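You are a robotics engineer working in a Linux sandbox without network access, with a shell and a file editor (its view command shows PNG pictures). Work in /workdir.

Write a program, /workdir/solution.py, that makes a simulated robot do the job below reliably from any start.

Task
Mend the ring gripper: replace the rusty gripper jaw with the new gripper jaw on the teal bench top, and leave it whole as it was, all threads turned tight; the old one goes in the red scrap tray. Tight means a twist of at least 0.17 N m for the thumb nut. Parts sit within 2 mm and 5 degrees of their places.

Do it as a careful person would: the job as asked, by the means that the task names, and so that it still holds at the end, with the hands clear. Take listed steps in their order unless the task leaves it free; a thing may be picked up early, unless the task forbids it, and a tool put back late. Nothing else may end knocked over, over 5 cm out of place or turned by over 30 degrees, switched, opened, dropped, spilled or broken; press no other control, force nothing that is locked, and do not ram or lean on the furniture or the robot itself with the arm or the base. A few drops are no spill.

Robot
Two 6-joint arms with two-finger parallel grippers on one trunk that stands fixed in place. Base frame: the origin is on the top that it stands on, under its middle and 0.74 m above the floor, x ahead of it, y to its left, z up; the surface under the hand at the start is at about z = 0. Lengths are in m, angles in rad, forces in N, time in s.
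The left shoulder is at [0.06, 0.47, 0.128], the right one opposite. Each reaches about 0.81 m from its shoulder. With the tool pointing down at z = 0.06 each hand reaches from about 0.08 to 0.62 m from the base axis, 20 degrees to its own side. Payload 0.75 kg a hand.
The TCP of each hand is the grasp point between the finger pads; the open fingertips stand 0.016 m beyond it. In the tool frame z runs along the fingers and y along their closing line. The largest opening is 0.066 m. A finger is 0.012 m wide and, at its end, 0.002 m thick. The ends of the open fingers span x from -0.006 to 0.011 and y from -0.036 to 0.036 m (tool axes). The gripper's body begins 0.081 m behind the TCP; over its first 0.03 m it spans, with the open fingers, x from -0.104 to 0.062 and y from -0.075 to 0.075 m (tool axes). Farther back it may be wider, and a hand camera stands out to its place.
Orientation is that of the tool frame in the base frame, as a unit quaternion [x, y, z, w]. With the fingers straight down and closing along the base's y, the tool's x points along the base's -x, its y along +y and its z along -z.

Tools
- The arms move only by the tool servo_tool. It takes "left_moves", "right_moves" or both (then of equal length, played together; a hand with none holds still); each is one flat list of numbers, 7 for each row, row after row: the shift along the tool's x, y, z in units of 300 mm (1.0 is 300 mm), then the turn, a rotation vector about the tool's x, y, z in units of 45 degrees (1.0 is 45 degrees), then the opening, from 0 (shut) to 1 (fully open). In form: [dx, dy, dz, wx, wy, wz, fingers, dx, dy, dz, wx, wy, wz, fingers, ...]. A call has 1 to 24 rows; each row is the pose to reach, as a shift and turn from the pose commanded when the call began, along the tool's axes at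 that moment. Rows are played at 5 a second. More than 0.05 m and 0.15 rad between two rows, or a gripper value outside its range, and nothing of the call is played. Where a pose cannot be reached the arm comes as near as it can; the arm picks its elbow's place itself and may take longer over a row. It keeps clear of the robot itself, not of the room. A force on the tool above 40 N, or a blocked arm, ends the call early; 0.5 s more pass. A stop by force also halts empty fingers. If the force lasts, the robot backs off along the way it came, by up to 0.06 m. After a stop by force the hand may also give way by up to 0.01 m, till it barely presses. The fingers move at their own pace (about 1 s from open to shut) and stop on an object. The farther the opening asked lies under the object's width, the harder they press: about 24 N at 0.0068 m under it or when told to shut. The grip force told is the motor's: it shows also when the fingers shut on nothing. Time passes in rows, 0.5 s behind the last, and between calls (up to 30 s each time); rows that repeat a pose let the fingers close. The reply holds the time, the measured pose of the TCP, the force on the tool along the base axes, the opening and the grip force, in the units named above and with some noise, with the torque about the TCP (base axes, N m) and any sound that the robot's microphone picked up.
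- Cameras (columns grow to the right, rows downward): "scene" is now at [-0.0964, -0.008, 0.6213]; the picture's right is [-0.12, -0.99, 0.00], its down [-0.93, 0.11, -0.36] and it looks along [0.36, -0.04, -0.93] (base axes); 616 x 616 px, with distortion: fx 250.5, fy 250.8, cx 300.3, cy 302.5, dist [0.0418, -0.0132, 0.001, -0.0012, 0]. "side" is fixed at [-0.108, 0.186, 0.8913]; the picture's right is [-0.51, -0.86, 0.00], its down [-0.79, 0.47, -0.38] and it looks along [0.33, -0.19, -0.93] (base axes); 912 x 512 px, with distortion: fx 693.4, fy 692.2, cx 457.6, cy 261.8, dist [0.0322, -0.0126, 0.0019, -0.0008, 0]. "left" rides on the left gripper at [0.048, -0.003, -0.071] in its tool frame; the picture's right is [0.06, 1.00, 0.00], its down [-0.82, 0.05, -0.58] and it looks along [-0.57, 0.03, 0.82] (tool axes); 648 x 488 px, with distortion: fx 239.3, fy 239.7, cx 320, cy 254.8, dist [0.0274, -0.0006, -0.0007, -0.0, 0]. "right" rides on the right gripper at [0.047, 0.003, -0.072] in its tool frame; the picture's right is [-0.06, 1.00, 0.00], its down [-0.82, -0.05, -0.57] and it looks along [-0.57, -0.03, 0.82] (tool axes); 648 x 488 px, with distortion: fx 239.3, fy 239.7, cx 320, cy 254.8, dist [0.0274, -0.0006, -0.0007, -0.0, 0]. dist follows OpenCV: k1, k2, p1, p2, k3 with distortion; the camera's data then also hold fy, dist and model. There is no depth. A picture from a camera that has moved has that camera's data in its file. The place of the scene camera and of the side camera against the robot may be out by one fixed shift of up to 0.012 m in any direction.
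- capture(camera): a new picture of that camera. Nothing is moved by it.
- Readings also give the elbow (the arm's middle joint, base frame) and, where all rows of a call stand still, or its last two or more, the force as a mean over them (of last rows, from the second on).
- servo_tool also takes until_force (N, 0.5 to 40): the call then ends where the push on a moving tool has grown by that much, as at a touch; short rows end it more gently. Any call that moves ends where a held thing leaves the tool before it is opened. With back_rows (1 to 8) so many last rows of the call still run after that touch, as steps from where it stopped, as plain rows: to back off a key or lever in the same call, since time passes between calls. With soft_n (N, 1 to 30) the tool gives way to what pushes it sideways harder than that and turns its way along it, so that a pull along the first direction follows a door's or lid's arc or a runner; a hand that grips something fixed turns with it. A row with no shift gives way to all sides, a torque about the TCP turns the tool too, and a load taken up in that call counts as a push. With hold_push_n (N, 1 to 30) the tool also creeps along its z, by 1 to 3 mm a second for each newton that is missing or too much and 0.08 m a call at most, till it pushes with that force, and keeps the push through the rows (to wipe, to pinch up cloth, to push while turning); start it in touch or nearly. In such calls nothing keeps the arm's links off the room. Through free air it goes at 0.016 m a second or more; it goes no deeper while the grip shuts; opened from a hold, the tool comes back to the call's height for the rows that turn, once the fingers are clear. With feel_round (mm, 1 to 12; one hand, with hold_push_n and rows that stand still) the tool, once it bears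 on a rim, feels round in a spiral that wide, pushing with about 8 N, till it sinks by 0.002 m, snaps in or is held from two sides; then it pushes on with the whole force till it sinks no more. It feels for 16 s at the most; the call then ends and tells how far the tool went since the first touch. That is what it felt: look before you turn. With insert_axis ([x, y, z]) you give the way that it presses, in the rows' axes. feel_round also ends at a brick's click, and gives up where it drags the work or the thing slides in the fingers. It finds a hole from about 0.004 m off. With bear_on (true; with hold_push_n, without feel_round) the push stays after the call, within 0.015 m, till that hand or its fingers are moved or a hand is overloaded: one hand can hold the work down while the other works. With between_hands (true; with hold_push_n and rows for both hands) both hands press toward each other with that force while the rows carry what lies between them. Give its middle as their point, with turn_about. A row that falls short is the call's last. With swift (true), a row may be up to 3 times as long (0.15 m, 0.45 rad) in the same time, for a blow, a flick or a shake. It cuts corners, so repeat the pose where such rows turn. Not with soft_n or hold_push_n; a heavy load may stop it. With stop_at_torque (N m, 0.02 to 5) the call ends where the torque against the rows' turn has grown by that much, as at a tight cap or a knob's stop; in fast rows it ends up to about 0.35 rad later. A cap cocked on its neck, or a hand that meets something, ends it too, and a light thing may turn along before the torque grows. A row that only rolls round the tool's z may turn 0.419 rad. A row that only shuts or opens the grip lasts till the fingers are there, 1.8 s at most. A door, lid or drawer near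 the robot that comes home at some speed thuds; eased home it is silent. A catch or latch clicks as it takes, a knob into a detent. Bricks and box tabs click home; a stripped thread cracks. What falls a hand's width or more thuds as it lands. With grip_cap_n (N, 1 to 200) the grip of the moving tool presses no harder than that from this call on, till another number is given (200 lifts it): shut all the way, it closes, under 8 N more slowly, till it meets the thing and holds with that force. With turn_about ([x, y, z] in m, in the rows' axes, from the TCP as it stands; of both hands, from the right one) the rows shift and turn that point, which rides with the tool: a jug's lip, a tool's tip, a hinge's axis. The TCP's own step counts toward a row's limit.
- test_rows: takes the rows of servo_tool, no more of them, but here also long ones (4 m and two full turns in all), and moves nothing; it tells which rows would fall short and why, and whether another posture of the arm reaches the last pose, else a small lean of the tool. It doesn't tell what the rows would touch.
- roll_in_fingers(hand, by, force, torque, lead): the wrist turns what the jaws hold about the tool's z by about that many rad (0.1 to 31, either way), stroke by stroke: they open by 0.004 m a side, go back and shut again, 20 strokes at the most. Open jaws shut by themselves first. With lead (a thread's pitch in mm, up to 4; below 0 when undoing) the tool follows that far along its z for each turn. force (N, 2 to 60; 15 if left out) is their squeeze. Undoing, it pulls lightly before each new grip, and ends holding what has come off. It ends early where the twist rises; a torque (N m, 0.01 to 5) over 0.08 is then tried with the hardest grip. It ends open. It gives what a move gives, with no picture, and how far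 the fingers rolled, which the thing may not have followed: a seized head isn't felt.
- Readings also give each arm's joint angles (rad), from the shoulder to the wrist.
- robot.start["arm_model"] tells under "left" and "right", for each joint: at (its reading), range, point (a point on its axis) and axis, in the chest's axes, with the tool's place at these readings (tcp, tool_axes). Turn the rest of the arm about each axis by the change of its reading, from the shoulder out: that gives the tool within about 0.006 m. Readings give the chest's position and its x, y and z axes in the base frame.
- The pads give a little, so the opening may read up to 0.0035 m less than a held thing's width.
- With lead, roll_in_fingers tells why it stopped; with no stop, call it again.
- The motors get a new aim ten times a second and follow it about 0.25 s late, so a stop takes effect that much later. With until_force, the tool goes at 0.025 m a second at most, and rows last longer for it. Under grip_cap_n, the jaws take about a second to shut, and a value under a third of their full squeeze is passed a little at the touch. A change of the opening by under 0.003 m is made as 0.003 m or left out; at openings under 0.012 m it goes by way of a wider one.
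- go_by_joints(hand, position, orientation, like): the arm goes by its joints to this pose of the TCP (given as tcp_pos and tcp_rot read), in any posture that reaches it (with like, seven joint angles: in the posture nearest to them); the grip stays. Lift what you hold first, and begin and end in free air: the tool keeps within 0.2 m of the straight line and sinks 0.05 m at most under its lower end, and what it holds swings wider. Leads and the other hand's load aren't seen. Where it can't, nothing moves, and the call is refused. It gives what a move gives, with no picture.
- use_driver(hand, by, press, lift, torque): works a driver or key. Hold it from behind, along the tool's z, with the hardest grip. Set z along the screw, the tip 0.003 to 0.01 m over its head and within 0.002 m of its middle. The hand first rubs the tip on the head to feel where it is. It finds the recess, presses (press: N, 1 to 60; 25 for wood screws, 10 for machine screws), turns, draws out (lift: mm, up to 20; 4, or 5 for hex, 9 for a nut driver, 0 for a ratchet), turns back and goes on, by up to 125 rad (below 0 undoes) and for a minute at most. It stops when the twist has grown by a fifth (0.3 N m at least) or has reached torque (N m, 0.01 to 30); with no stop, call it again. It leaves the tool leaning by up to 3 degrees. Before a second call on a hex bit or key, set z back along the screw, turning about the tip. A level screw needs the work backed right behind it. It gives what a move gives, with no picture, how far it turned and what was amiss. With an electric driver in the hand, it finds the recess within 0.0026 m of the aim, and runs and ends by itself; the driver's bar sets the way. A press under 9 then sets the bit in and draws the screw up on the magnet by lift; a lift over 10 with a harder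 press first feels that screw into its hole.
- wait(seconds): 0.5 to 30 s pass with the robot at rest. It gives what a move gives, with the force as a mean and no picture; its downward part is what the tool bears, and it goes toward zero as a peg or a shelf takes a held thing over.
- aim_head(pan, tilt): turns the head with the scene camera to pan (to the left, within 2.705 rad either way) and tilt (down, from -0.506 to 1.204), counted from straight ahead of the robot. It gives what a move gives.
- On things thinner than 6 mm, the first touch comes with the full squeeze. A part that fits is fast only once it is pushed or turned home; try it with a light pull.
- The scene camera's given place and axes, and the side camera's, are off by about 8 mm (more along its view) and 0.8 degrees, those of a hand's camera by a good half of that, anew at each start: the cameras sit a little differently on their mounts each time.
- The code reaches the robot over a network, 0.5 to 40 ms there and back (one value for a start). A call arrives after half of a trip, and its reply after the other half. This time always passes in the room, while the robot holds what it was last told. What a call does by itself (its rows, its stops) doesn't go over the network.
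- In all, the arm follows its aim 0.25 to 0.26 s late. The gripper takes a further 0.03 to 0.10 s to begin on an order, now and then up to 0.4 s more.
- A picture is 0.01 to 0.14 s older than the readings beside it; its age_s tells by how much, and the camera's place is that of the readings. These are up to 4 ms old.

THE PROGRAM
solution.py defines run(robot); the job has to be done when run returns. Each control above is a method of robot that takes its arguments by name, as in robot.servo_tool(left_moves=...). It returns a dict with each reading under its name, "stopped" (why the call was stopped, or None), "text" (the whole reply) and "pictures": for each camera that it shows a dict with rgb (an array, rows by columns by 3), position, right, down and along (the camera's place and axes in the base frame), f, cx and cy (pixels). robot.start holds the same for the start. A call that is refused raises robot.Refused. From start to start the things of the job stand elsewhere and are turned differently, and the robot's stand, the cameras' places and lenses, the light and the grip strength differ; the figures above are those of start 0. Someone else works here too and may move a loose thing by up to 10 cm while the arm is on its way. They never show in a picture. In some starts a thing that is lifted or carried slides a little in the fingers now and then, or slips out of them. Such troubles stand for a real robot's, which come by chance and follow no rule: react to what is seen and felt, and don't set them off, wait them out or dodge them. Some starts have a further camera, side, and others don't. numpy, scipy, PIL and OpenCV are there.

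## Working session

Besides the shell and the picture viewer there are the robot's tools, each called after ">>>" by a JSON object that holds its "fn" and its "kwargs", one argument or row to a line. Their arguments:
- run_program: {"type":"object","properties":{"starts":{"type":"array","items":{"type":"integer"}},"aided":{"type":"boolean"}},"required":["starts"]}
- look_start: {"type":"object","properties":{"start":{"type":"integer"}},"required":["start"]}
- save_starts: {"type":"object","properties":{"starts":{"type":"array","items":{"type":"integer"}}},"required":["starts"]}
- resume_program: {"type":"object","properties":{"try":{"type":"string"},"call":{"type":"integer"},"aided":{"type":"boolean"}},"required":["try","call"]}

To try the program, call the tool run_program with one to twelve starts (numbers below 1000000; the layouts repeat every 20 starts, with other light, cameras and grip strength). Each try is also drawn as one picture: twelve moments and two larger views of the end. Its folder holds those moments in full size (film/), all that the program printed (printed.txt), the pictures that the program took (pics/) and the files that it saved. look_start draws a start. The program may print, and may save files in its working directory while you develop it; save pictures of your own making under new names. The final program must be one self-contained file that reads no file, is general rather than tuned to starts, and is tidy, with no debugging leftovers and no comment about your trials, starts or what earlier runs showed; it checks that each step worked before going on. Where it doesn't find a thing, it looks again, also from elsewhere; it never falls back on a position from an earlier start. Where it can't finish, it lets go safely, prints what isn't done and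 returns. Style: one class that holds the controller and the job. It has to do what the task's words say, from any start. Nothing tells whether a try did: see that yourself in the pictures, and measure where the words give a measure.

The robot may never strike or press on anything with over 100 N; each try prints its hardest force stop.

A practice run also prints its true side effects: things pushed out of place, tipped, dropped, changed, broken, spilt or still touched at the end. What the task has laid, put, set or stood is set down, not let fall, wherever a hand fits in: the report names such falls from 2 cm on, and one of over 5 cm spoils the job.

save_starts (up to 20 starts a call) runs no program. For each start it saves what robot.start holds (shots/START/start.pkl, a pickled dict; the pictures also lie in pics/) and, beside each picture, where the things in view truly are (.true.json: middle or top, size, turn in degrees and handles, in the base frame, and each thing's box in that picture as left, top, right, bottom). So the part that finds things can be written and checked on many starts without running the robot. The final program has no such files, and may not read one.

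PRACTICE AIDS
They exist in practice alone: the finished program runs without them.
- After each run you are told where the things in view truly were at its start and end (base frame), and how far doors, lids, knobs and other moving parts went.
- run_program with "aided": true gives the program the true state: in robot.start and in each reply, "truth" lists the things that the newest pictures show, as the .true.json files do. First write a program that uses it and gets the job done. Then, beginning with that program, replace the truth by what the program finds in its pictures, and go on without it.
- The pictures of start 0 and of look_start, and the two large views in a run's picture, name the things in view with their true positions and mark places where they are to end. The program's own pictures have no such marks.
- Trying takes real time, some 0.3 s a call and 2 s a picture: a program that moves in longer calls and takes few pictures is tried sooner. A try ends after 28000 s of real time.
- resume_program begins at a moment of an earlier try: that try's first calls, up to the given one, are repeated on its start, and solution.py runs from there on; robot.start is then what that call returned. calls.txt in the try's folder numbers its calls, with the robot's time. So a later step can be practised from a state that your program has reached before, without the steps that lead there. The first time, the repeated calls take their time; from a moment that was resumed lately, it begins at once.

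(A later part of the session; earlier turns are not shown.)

View /workdir/v/m.png

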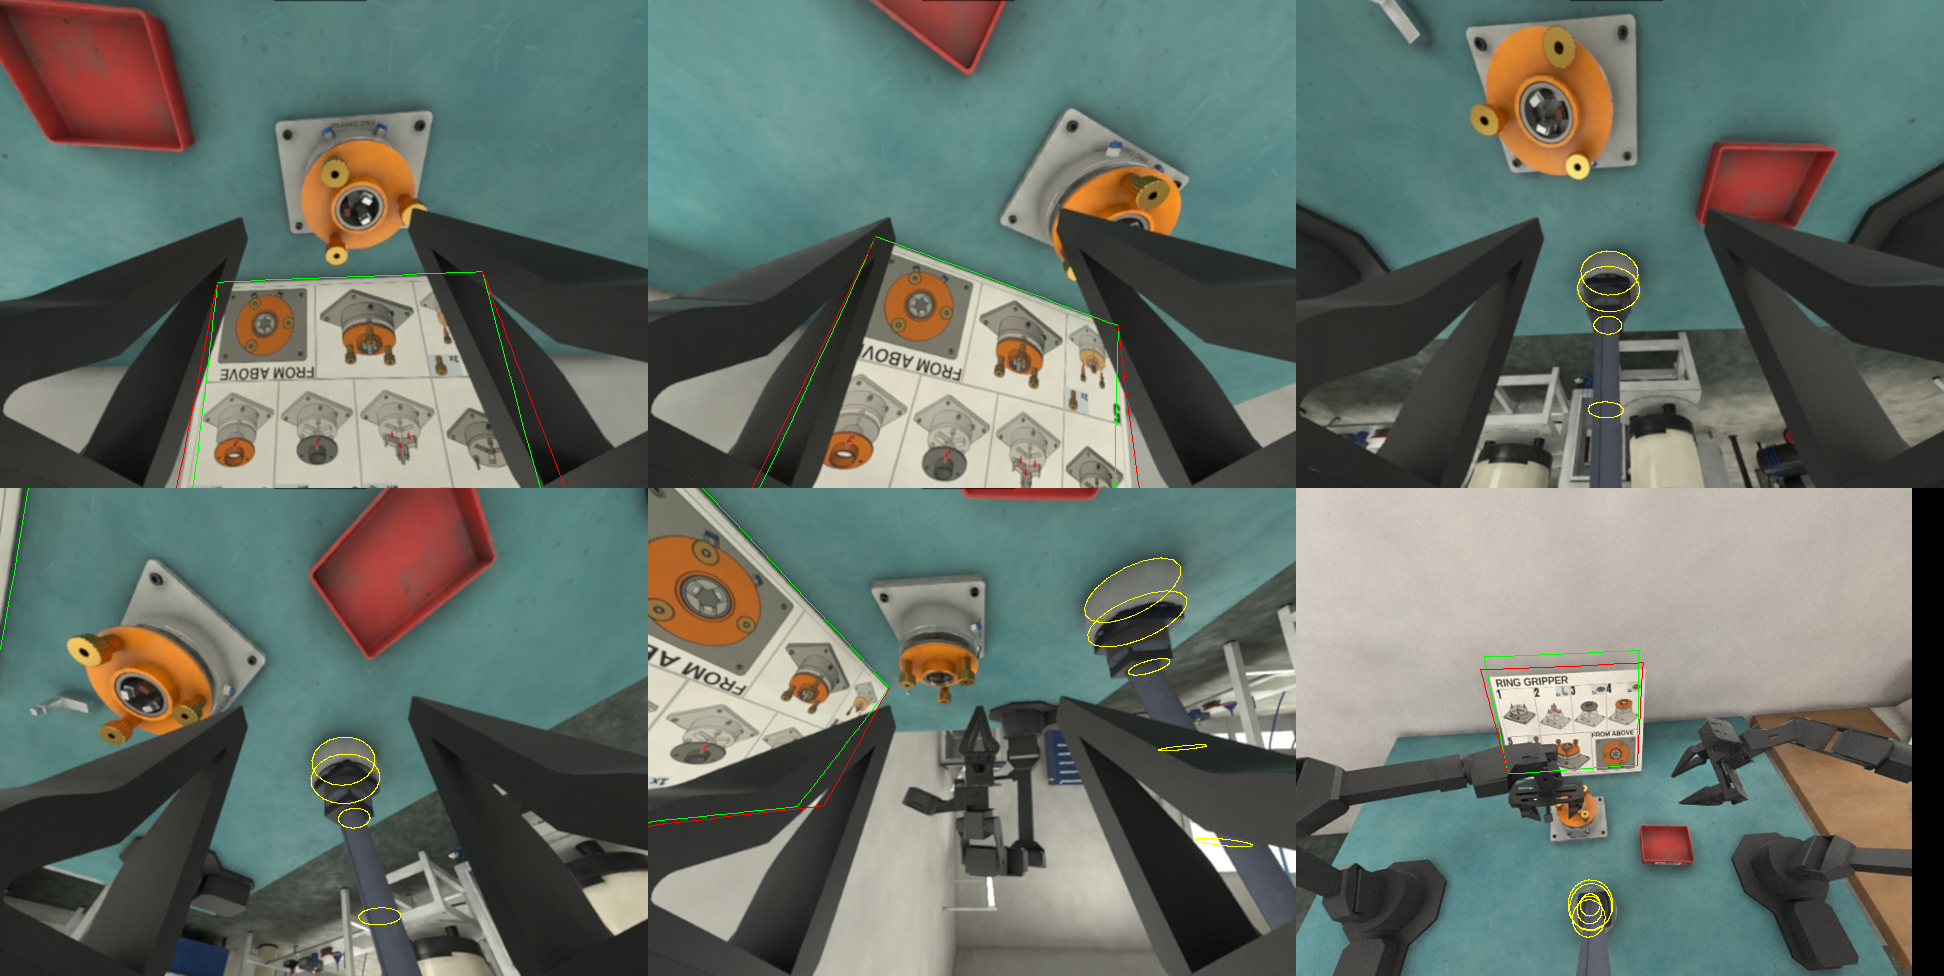

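```bash
cd /workdir && ls && cat part1.py && cat part2.py
```

```text
__pycache__
an1.py
an10.py
an11.py
an12.py
an13.py
an14.py
an15.py
an16.py
an17.py
an18.py
an19.py
an2.py
an20.py
an21.py
an3.py
an4.py
an5.py
an6.py
an7.py
an8.py
an9.py
band.pkl
base.py
core.py
core_v1.py
dbg.py
dev.py
fing.pkl
fitgeo.py
geo.py
kin.pkl
layouts.txt
mont.py
part1.py
part2.py
part3.py
pics
runs
shots
solution.py
start0
v
vis.py
"""Replaces the rusty jaw of the ring gripper.

All places are reckoned in a frame that is tied to the ring gripper as the scene camera first sees it. The
hand cameras measure the arms' errors against it, and every part is measured by fitting its edges.
"""
import itertools
from types import SimpleNamespace as Record

import cv2
import numpy as np
from numpy.linalg import inv, norm

MM, DEG, TURN = 0.001, np.pi / 180, 2 * np.pi
HANDS = ('left', 'right')
SAME = np.eye(4)

# ---- The robot ------------------------------------------------------------------------------
JOINTS = [0, 1, 3, 4, 5, 6]                                 # the readings that belong to real joints
FRICTION = np.array([2, 19, 7.0, 1.5, 3.5, 6.0]) * 1e-3     # lag of a moving joint behind its aim
JERK = np.array([1.3, 3, 2.5, 1.5, 2, 2.5]) * 1e-3          # scatter of a joint's small steps
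FULL_OPENING, FINGERTIP, REACH = 66 * MM, 16 * MM, 590 * MM
FINGER = np.array([[9.1, 0.19, 15.5], [-0.89, -0.11, 14.74],        # corners of a finger's outline:
                   [15.34, 17.73, -20], [-15.8, 3.99, -25]]) * MM   # two at the tip, two farther up
FINGER_BALLS = np.array([[4, 1, 11, 5], [3, 3, 0, 9], [0, 8, -20, 15], [0, 14, -50, 20]]) * MM
HAND_BALLS = np.array([[0, 55, -88, 28], [0, -55, -88, 28], [0, 0, -90, 30], [45, 0, -80, 20], [-45, 0, -125, 26],
                       [-82, 12, -120, 28], [-82, -12, -120, 28], [0, 0, -150, 40], [0, 0, -200, 45]]) * MM

# ---- The ring gripper, in its own frame -----------------------------------------------------
STUDS = [45 * MM * np.array([np.cos(a), np.sin(a)]) for a in np.radians([90, 210, 330])]
SLOTS = np.radians([30, 150, 270])
JAW_RADIUS, JAW_SEAT, COVER_SEAT, RING_SEAT, NUT_SEAT = 25.5 * MM, 42 * MM, 60 * MM, 65 * MM, 69 * MM
PITCH, THREAD = 1 * MM, 6 * MM
TRAY_FLOOR = 4 * MM
OVER_BENCH = 62 * MM                                        # what travels this high clears all loose parts

# ---- Colours, as bounds on log(red / green), log(green / blue) and brightness against the bench's
TINTS = dict(teal=((-1.0, -0.2), (-0.35, 0.3), (0.2, 9)), orange=((0.3, 1.0), (0.55, 2.5), (0.35, 9)),
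             red=((0.55, 2.0), (-0.4, 0.35), (0.15, 9)), brass=((-0.6, 0.4), (0.4, 2.5), (0.15, 9)),
             rust=((0.2, 0.8), (0.1, 0.7), (0.1, 0.9)), steel=((-0.17, 0.17), (-0.2, 0.2), (0.65, 9)))


class Trouble(Exception):
    """A step of the job did not work."""


# ---- Poses ----------------------------------------------------------------------------------
def frame(place=(0, 0, 0), turn=(0, 0, 0)):
    pose = np.eye(4)
    pose[:3, :3] = cv2.Rodrigues(np.array(turn, float))[0]
    pose[:3, 3] = place
    return pose


def standing(x, y, z=0.0, yaw=0.0):
    return frame((x, y, z), (0, 0, yaw))


def pointing_down(place, yaw):
    """Tool pose with the fingers down and the hand's camera looking toward yaw."""
    return frame(place, (0, 0, yaw)) @ np.diag([-1.0, 1, -1, 1])


def turn_of(pose):
    r = pose[:3, :3]
    axis = np.array([r[2, 1] - r[1, 2], r[0, 2] - r[2, 0], r[1, 0] - r[0, 1]]) / 2
    sine, cosine = norm(axis), (np.trace(r) - 1) / 2
    if cosine < -0.9:
        return cv2.Rodrigues(r)[0].ravel()
    return axis * (np.arctan2(sine, cosine) / sine if sine > 1e-9 else 1)


def yaw_of(pose):
    return np.arctan2(pose[1, 0], pose[0, 0])


def tilt_of(pose):
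    return np.arccos(np.clip(pose[2, 2], -1, 1))


def wrapped(angle, period=TURN):
    return (angle + period / 2) % period - period / 2


def gap(pose, goal):
    """Shift and turn, in the axes of the common frame, that take pose to goal."""
    return np.r_[goal[:3, 3] - pose[:3, 3], turn_of(goal @ inv(pose))]


def nudged(pose, step):
    moved = frame(turn=step[3:]) @ pose
    moved[:3, 3] = pose[:3, 3] + step[:3]
    return moved


def lifted(pose, height):
    return frame((0, 0, height)) @ pose


def placed(pose, points):
    return np.asarray(points) @ pose[:3, :3].T + pose[:3, 3]


def spread(shift, turn, axes=SAME):
    """Covariance of a pose from its standard deviations along and about the given axes."""
    both = np.kron(np.eye(2), axes[:3, :3])
    return both @ np.diag(np.r_[np.broadcast_to(shift, 3), np.broadcast_to(turn, 3)] ** 2) @ both.T


# ---- Shapes: edges to look for in pictures, and solids that hide them -------------------------
def circle(x, y, z, radius, count, dark=0):
    """Edge points as rows of place, direction and darker side (1 inside, -1 outside, 0 unknown)."""
    a = np.arange(count) * TURN / count
    zero = np.zeros(count)
    return np.c_[x + radius * np.cos(a), y + radius * np.sin(a), zero + z, -np.sin(a), np.cos(a), zero, zero + dark]


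def line(start, end, count, dark=0):
    start, way = np.array(start, float), np.subtract(end, start)
    along = (np.arange(count)[:, None] + 0.5) / count
    return np.c_[start + way * along, np.tile(np.r_[way / norm(way), dark], (count, 1))]


def rectangle(x0, x1, y0, y1, z, pitch, margin):
    corners = np.array([(x0, y0, z), (x1, y0, z), (x1, y1, z), (x0, y1, z)], float)
    sides = []
    for start, end in zip(corners, np.roll(corners, -1, 0)):
        length = norm(end - start)
        trim = (end - start) * margin / length
        sides.append(line(start + trim, end - trim, max(2, round((length - 2 * margin) / pitch))))
    return np.vstack(sides)


def box_edges(x0, x1, y0, y1, z0, z1):
    uprights = [line((x, y, z0 + 1), (x, y, z1 - 1), int((z1 - z0) / 3)) for x in (x0, x1) for y in (y0, y1)]
    return np.vstack([rectangle(x0, x1, y0, y1, z1, 1.5, 0.8)] + uprights)


def shape(edges, tubes=(), boxes=(), rounds=()):
    """Takes millimetres. A tube is x, y, z0, z1, outer and inner radius; a box is x0, x1, y0, y1, z0, z1.

    Tubes and boxes hide what lies behind them; rounds (x, y, z0, z1, radius) are cylinders seen by their outline.
    """
    edges = np.vstack(edges)
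    edges[:, :3] *= MM
    corners = [circle(x, y, z, outer, 12)[:, :3] for x, y, z0, z1, outer, _ in tubes for z in (z0, z1)]
    corners += [list(itertools.product(box[:2], box[2:4], box[4:])) for box in boxes]
    return Record(edges=edges, tubes=np.reshape(tubes, (-1, 6)) * MM, boxes=np.reshape(boxes, (-1, 6)) * MM,
                  rounds=np.reshape(rounds, (-1, 5)) * MM, corners=np.vstack(corners or [edges[:, :3] / MM]) * MM)


def outline(form, eye):
    """The edges of a shape, with the outlines of its rounds as they look from eye."""
    edges = [form.edges]
    for x, y, z0, z1, radius in form.rounds:
        low, high = (circle(x, y, z, radius, int(12 + 1400 * radius)) for z in (z0, z1))
        facing = ((eye - low[:, :3])[:, :2] * (low[:, :2] - (x, y))).sum(1) > 0
        edges += [high[facing != (eye[2] > z1)], low[facing != (eye[2] < z0)]]
        bearing, distance = np.arctan2(eye[1] - y, eye[0] - x), np.hypot(eye[0] - x, eye[1] - y)
        if distance > 1.5 * radius:
            for a in bearing + np.arccos(radius / distance) * np.array([-1, 1]):
                foot = np.array([x + radius * np.cos(a), y + radius * np.sin(a), 0])
                edges.append(line(foot + (0, 0, z0), foot + (0, 0, z1), int((z1 - z0) / (3 * MM)) + 1))
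    return np.vstack(edges)


def hidden(points, eye, form, skin=0.25 * MM):
    """Which points a shape hides from eye; all in the shape's frame."""
    ray = eye - points
    ray[np.abs(ray) < 1e-9] = 1e-9
    covered = np.zeros(len(points), bool)
    for x, y, z0, z1, outer, inner in form.tubes:
        cuts = (np.array([[z0 + skin], [z1 - skin]]) - points[:, 2]) / ray[:, 2]
        enter, leave = np.maximum(cuts.min(0), 0), np.minimum(cuts.max(0), 1)
        start, way = points[:, :2] - (x, y), ray[:, :2]
        nearest = np.clip(-(start * way).sum(1) / (way * way).sum(1), enter, leave)
        radii = norm(start + way * np.array([nearest, enter, leave])[..., None], axis=2)
        covered |= (leave > enter) & (radii[0] < outer - skin) & (radii.max(0) > inner + skin * (inner > 0))
    for box in form.boxes:
        cuts = (np.array([box[0::2] + skin, box[1::2] - skin])[:, None] - points) / ray
        covered |= np.minimum(cuts.max(0).min(1), 1) > np.maximum(cuts.min(0).max(1), 0)
    return covered


def distance_to(form, points):
    """How far points lie outside a shape's solids (bores count as filled); all in the shape's frame."""
    points = points[:, None]
    tubes, boxes = form.tubes, form.boxes
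    aside = norm(points[..., :2] - tubes[:, :2], axis=2) - tubes[:, 4]
    above = np.maximum(points[..., 2] - tubes[:, 3], tubes[:, 2] - points[..., 2])
    beyond = np.concatenate([np.stack([aside, above, np.minimum(aside, 0)], 2),
                             np.maximum(points - boxes[:, 1::2], boxes[:, 0::2] - points)], 1)
    return (norm(np.maximum(beyond, 0), axis=2) + np.minimum(beyond.max(2), 0)).min(1)


def body_shape():
    studs = np.array(STUDS) / MM
    screws = itertools.product((-54.3, 54.3), (-68.4, 68.4))
    posts = [(x, y, *size) for x, y in studs for size in ((49.6, 60, 6), (60, 76.8, 3))]
    return shape([rectangle(-66.4, 66.4, -80.44, 80.44, 9.4, 4, 8), circle(0, 0, 49.6, 55.05, 70)]
                 + [circle(x, y, 11.9, 5.15, 12, 1) for x, y in screws],
                 tubes=[(0, 0, 9.4, 49.6, 55.05, 0)] + [(*post, 0) for post in posts],
                 boxes=[(-66.4, 66.4, -80.44, 80.44, 0, 9.4)], rounds=posts)


def flange_shape(thickness, height, collar, bore):
    return shape([circle(0, 0, height, bore, 36), circle(0, 0, height, collar, 36), circle(0, 0, 0, bore, 24)]
                 + [circle(x, y, thickness, 3.2, 14) for x, y in np.array(STUDS) / MM],
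                 tubes=[(0, 0, 0, thickness, 55, bore), (0, 0, 0, height, collar, bore)],
                 rounds=[(0, 0, 0, thickness, 55)])


def nut_shape():
    return shape([circle(0, 0, 34, 2.9, 12, 1)], tubes=[(0, 0, 20, 34, 10.8, 0), (0, 0, 0, 20, 6.5, 0)],
                 rounds=[(0, 0, 20, 34, 10.82), (0, 0, 0, 20, 6.5)])


def jaw_shape():
    blocks = [(-16.5, 16.5, -7, 7, 0, 17.7), (-16.5, -9.5, -5, 5, 17.7, 39.8), (-16.5, -11.5, -4, 4, 39.8, 48)]
    return shape([box_edges(*block) for block in blocks] + [rectangle(-16.5, 16.5, -7, 7, 0, 2, 0.8)], boxes=blocks)


def tray_shape():
    walls = [(-65, -61, -50, 50), (61, 65, -50, 50), (-65, 65, -50, -46), (-65, 65, 46, 50)]
    return shape([rectangle(-65, 65, -50, 50, z, 6, 6) for z in (0, 30)], boxes=[(*wall, 0, 30) for wall in walls])


def grips(x, height, ahead, yaws):
    """Tool poses in a part's frame that hold its point x this far along the tool's x; millimetres and degrees."""
    return [pointing_down((x * MM, 0, height * MM), yaw * DEG) @ frame((-ahead * MM, 0, 0)) for yaw in yaws]


def resting(form, *turns):
    """Poses in which a shape lies on the bench, turned by these rotation vectors, with its middle over the origin."""
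    poses = []
    for turn in turns:
        corners = placed(frame(turn=np.radians(turn)), form.corners)
        poses.append(frame(-np.r_[corners[:, :2].mean(0) * any(turn), corners[:, 2].min()], np.radians(turn)))
    return poses


def kind(form, area, yaws, turns=(), **handling):
    """A kind of thing: how it may stand and how large it looks (cm2), and how it is held and fitted."""
    return Record(form=form, area=area, yaws=np.radians(yaws), rests=resting(form, (0, 0, 0), *turns), **handling)


BODY = body_shape()
MAST = [(shape([circle(0, 0, 0, 50, 4)], tubes=[(0, 0, 0, 50, 50, 0), (0, 0, 50, 95, 40, 0)]), SAME),
        (shape([circle(0, 0, 0, 21, 4)], tubes=[(0, 0, z, z + 100, 21, 0) for z in range(0, 500, 100)]),
         frame((-0.008, 0, 0.09), (0, -0.24, 0)))]
LEAFLET = shape([line((0, -210, 0), (0, 210, 0), 2)], boxes=[(0, 30, y, y + 105, 0, 300) for y in range(-210, 210, 105)])
LEAFLET_LEAN = 27 * DEG

# width: as the fingers read it; catch: the height above its seat at which a part sticks when it is not lined up.
TRAY = kind(tray_shape(), (40, 400), range(-90, 90, 6))
RING = kind(flange_shape(4, 20, 25.9, 22.5), (30, 200), range(-60, 60, 4), grips=grips(0, 23, 3, (270, 30, 150)),
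            width=50.6 * MM, opening=66 * MM, catch=19 * MM, home=0)
COVER = kind(flange_shape(5, 24, 21.8, 18.25), (30, 200), range(-60, 60, 4), grips=grips(0, 24, 3, (270, 30, 150)),
             width=43 * MM, opening=60 * MM, catch=16.8 * MM, home=0)
NUT = kind(nut_shape(), (1, 20), range(0, 360, 15), [(85, 0, 0), (180, 0, 0)], grips=grips(0, 35, 1, [0]),
           width=20.8 * MM, opening=32 * MM, catch=9 * MM, home=THREAD)
JAW = kind(jaw_shape(), (0.6, 20), range(0, 360, 10), [(90, 0, 0), (-90, 0, 0), (0, -90, 0), (0, 133, 0)],
           grips=grips(-2.5, 28, 4, (180, 0)), width=13.2 * MM, opening=28 * MM, catch=7.6 * MM, home=0)


# ---- Pictures -------------------------------------------------------------------------------
def make_view(picture):
    pose = np.eye(4)
    pose[:3] = np.c_[picture['right'], picture['down'], picture['along'], picture['position']]
    rgb = np.asarray(picture['rgb'], np.uint8)
    return Record(rgb=rgb, tone=cv2.GaussianBlur(np.sqrt(rgb.astype(np.float32) + 4), (0, 0), 0.5),
                  pose=frame(pose[:3, 3], turn_of(pose)), dist=np.array(picture.get('dist', np.zeros(5))),
                  matrix=np.array([[picture['f'], 0, picture['cx']],
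                                   [0, picture.get('fy', picture['f']), picture['cy']], [0, 0, 1]]),
                  blind=np.zeros(rgb.shape[:2], bool), slopes=None, colours=None)


def pixels(view, points):
    seen = placed(inv(view.pose), points)
    x, y = np.moveaxis(seen[..., :2] / np.maximum(seen[..., 2:], 1e-3), -1, 0)
    r2 = np.minimum(x * x + y * y, 5)
    k1, k2, p1, p2, k3 = view.dist
    radial = 1 + r2 * (k1 + r2 * (k2 + r2 * k3))
    bent = np.stack([x * radial + 2 * p1 * x * y + p2 * (r2 + 2 * x * x),
                     y * radial + 2 * p2 * x * y + p1 * (r2 + 2 * y * y)], -1)
    return bent * view.matrix.diagonal()[:2] + view.matrix[:2, 2]


def on_level(view, spots, height):
    """Where the rays through these pixels meet a level plane."""
    flat = cv2.undistortPoints(np.array(spots, float).reshape(-1, 1, 2), view.matrix, view.dist).reshape(-1, 2)
    rays = np.c_[flat, np.ones(len(flat))] @ view.pose[:3, :3].T
    return view.pose[:3, 3] + rays * (height - view.pose[2, 3]) / np.minimum(rays[:, 2:], -1e-3)


def in_sight(view, spots, margin=3):
    height, width = view.blind.shape
    inside = ((spots >= margin) & (spots < (width - margin, height - margin))).all(-1)
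    inside[inside] = ~view.blind[spots[inside, 1].astype(int), spots[inside, 0].astype(int)]
    return inside


def shown(view, mask, points):
    """Which points are in sight at pixels of the mask."""
    spots = pixels(view, points)
    seen = in_sight(view, spots)
    seen[seen] = mask[spots[seen, 1].round().astype(int), spots[seen, 0].round().astype(int)]
    return seen


def tinted(view, tint):
    """The pixels of a colour; the teal of the bench sets the picture's colour balance and brightness."""
    if view.colours is None:
        red, green, blue = np.moveaxis(cv2.blur(view.rgb, (3, 3)).astype(np.float32) + 8, -1, 0)
        view.colours = np.stack([np.log(red / green), np.log(green / blue), green], -1)
        bench = view.colours[(view.colours[..., 0] < -0.18) & (np.abs(view.colours[..., 1]) < 0.25)]
        usual = np.median(bench, 0) if len(bench) > 3000 else (-0.36, 0, 130)
        view.colours = (view.colours - (usual[0] + 0.38, usual[1] + 0.04, 0)) / (1, 1, usual[2])
    low, high = np.transpose(TINTS[tint])
    return ((view.colours > low) & (view.colours < high)).all(-1) & ~view.blind


def covered(view, solids, grow=0):
    """The pixels that the convex outlines of [(shape, pose)] cover."""
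    mask = np.zeros(view.blind.shape, np.uint8)
    for form, pose in solids:
        corners = placed(pose, form.corners)
        corners = corners[placed(inv(view.pose), corners)[:, 2] > 0.02]
        if len(corners) > 2:
            cv2.fillConvexPoly(mask, cv2.convexHull(pixels(view, corners).round().astype(np.int32)), 1)
    return cv2.dilate(mask, np.ones((2 * grow + 1, 2 * grow + 1), np.uint8)) > 0


def patches(view, mask, area, height):
    """Places, at this height, of the mask's patches with an area in the given range (cm2); the largest first."""
    mask = cv2.morphologyEx(mask.astype(np.uint8), cv2.MORPH_CLOSE, np.ones((3, 3), np.uint8))
    _, _, stats, centres = cv2.connectedComponentsWithStats(mask)
    if len(centres) < 2:
        return []
    places = on_level(view, centres[1:], height)
    areas = stats[1:, cv2.CC_STAT_AREA] * (100 * placed(inv(view.pose), places)[:, 2] / view.matrix[0, 0]) ** 2
    within = (areas > area[0]) & (areas < area[1]) & (stats[1:, cv2.CC_STAT_AREA] > 8)
    within &= (places[:, 0] > -0.1) & (places[:, 0] < 0.6) & (np.abs(places[:, 1]) < 0.5)
    return list(places[within][np.argsort(-areas[within])])


def visible_edges(view, parts, pose, blockers=()):
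    """Edge points of rigidly joined parts [(shape, pose within the whole)] that the view should show."""
    eye, rows = view.pose[:3, 3], []
    for form, within in parts:
        where = pose @ within
        edges = outline(form, placed(inv(where), eye))
        rows.append(np.c_[placed(where, edges[:, :3]), edges[:, 3:6] @ where[:3, :3].T, edges[:, 6]])
    rows = np.vstack(rows)
    rows = rows[in_sight(view, pixels(view, rows[:, :3]))]
    for form, where in [(form, pose @ within) for form, within in parts] + list(blockers):
        back = inv(where)
        rows = rows[~hidden(placed(back, rows[:, :3]), placed(back, eye), form)]
    spots = pixels(view, rows[:, :3])
    along = pixels(view, rows[:, :3] + 1e-4 * rows[:, 3:6]) - spots
    across = along[:, ::-1] * (-1, 1) / np.maximum(norm(along, axis=1, keepdims=True), 1e-9)
    return Record(points=rows[:, :3], spots=spots, across=across, dark=rows[:, 6])


def find_edges(view, edges, reach):
    """How far across each expected edge the picture's edge lies, and whether there is one."""
    steps = np.arange(-reach - 1, reach + 1.01, 0.5)
    along = edges.across[:, None, ::-1] * (-1, 1)
    rays = edges.spots[:, None] + steps[:, None] * edges.across[:, None]
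    profile = sum(cv2.remap(view.tone, (rays + side * along).astype(np.float32), None, cv2.INTER_LINEAR,
                            borderMode=cv2.BORDER_REPLICATE) for side in (-1, 0, 1)) / 3
    change = profile[:, 2:] - profile[:, :-2]
    strength = norm(change, axis=2)
    middle, steps = strength[:, 1:-1], steps[2:-2]
    peak = (middle >= strength[:, :-2]) & (middle > strength[:, 2:]) & (middle > 0.25)
    peak &= change[:, 1:-1].sum(2) * edges.dark[:, None] >= 0
    score = peak * np.minimum(middle, 1.2) * np.exp(-(steps / reach) ** 2)
    best, row = score.argmax(1), np.arange(len(score))
    before, top, after = strength[row, best], strength[row, best + 1], strength[row, best + 2]
    offset = steps[best] + 0.25 * (before - after) / np.minimum(before - 2 * top + after, -1e-6)
    found = score.max(1) > 0
    return np.where(found, offset, 0), found


def fit_pose(view, parts, guess, doubt, blockers=(), reaches=(5, 3, 2, 2), start=None):
    """Pose of rigidly joined parts that best explains the picture's edges, given a guess and its covariance."""
    pose = guess if start is None else start
    for reach in reaches:
        edges = visible_edges(view, parts, pose, blockers)
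        if len(edges.points) < 8:
            return Record(pose=guess, doubt=doubt, share=0.0, count=0)
        offset, found = find_edges(view, edges, reach)
        pull = np.stack([((pixels(view, edges.points + 1e-5 * axis) - edges.spots) * edges.across).sum(1)
                         for axis in np.eye(3)], 1) / 1e-5
        slope = np.c_[pull, np.cross(edges.points - pose[:3, 3], pull)]
        drift, step = gap(guess, pose), np.zeros(6)
        for scale in (reach / 2, reach / 3, reach / 5, reach / 5):
            weight = found / (1 + ((offset - slope @ step) / scale) ** 2) / 0.7 ** 2
            knowledge = slope.T @ (slope * weight[:, None]) + inv(doubt)
            step = np.linalg.solve(knowledge, slope.T @ (weight * offset) - inv(doubt) @ drift)
        pose = nudged(pose, step)
    matched = found & (np.abs(offset - slope @ step) < 0.8)
    return Record(pose=pose, doubt=inv(knowledge), share=matched.mean(), count=int(matched.sum()))


def best_shift(view, edges, reach, border=60):
    """The shift in pixels, within reach, that lays the expected edges best on the picture's, and its score."""
    if view.slopes is None:
        smooth = cv2.GaussianBlur(view.tone, (0, 0), 0.9)
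        gx, gy = (cv2.Sobel(smooth, -1, *order) / 8 * ~view.blind[..., None] for order in ((1, 0), (0, 1)))
        view.slopes = [np.pad(np.clip(norm(c * gx + s * gy, axis=2) - norm(c * gy - s * gx, axis=2), 0, 0.5), border)
                       for c, s in circle(0, 0, 0, 1, 24)[:12, :2].astype(np.float32)]
    score = np.zeros((2 * reach + 1, 2 * reach + 1), np.float32)
    ways = np.round(np.arctan2(edges.across[:, 1], edges.across[:, 0]) / (15 * DEG)).astype(int) % 12
    for (u, v), way in zip(edges.spots.round().astype(int) + border - reach, ways):
        score += view.slopes[way][v:v + 2 * reach + 1, u:u + 2 * reach + 1]
    best = np.unravel_index(score.argmax(), score.shape)
    return np.array(best[::-1]) - reach, score.max() / (len(edges.spots) + 20)


def best_fit(view, parts, guesses, doubt, blockers, reach, keep=4):
    """Slides each guess sideways by up to reach pixels onto the picture's edges, and fits the most promising."""
    starts = []
    for guess in guesses:
        edges = visible_edges(view, parts, guess, blockers)
        if len(edges.points) >= 12:
            shift, score = best_shift(view, edges, reach)
            middle = edges.spots.mean(0)
            here, there = on_level(view, [middle, middle + shift], edges.points[:, 2].mean())
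            starts.append((score, frame(there - here) @ guess))
    starts.sort(key=lambda start: -start[0])
    fits = [fit_pose(view, parts, start, doubt, blockers) for _, start in starts[:keep]]
    return max(fits, key=merit, default=Record(pose=None, share=0.0, count=0))


def merit(fit):
    return fit.share * fit.count / (fit.count + 20)


def finger_corners(opening, side):
    return (FINGER + (0, opening / 2, 0)) * (1, side, 1)


def finger_shape(opening):
    edges = []
    for side in (1, -1):
        near, far, top, inner = finger_corners(opening, side) / MM
        edges += [line(near + 0.1 * (top - near), near + 0.75 * (top - near), 14, -side),
                  line(near + 0.2 * (far - near), near + 0.8 * (far - near), 5, side),
                  line(far + 0.05 * (inner - far), inner, 16, side)]
    return shape(edges)


def mask_fingers(view, tool, opening):
    """Marks the part of a hand camera's picture that the fingers may cover."""
    mask = np.zeros(view.blind.shape, np.uint8)
    for side in (1, -1):
        near, far, top, inner = pixels(view, placed(tool, finger_corners(opening, side)))
        shoulder = near + 0.62 * (top - near)
        beyond = (side * 900, -25)
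        polygon = [near, shoulder, shoulder + beyond, shoulder + (side * 900, 600), far + 4 * (inner - far), far]
        cv2.fillPoly(mask, [np.round(polygon).astype(np.int32)], 1)
    view.blind = cv2.dilate(mask, np.ones((7, 7), np.uint8)) > 0


def find_leaflet(view, known):
    """Pose of the leaflet's foot line: the nearest long, straight border between the bench and paper."""
    xs, ys = np.arange(0.1, 0.7, 2.5 * MM), np.arange(-0.5, 0.5, 5 * MM)
    grid = np.stack(np.broadcast_arrays(xs[None], ys[:, None], 0.0), -1)
    bench, unknown = shown(view, tinted(view, 'teal'), grid), shown(view, known, grid)
    paper = shown(view, tinted(view, 'steel'), grid) & ~unknown
    border = grid[:, :-34][(bench | unknown)[:, :-34] & ~bench[:, 1:-33] & paper[:, 2:-32] & ~paper[:, :-34]
                           & ~np.any([bench[:, i:i - 34] for i in range(2, 34)], 0)]
    lines = []
    for yaw in np.radians(np.arange(-45, 46)):
        ahead, along, _ = placed(standing(0, 0, 0, -yaw), border).T
        for distance in np.arange(0.1, 0.7, 4 * MM):
            on_line = np.sort(along[np.abs(ahead - distance) < 5 * MM])
            if len(on_line) > 25:
                lines.append((len(on_line), distance, yaw, on_line[1], on_line[-2]))
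    if not lines:
        return None
    nearest = min(one[1] for one in lines)
    _, distance, yaw, low, high = max(one for one in lines if one[1] < nearest + 0.03)
    return standing(0, 0, 0, yaw) @ frame((distance, (low + high) / 2, 0), (0, LEAFLET_LEAN, 0))
```

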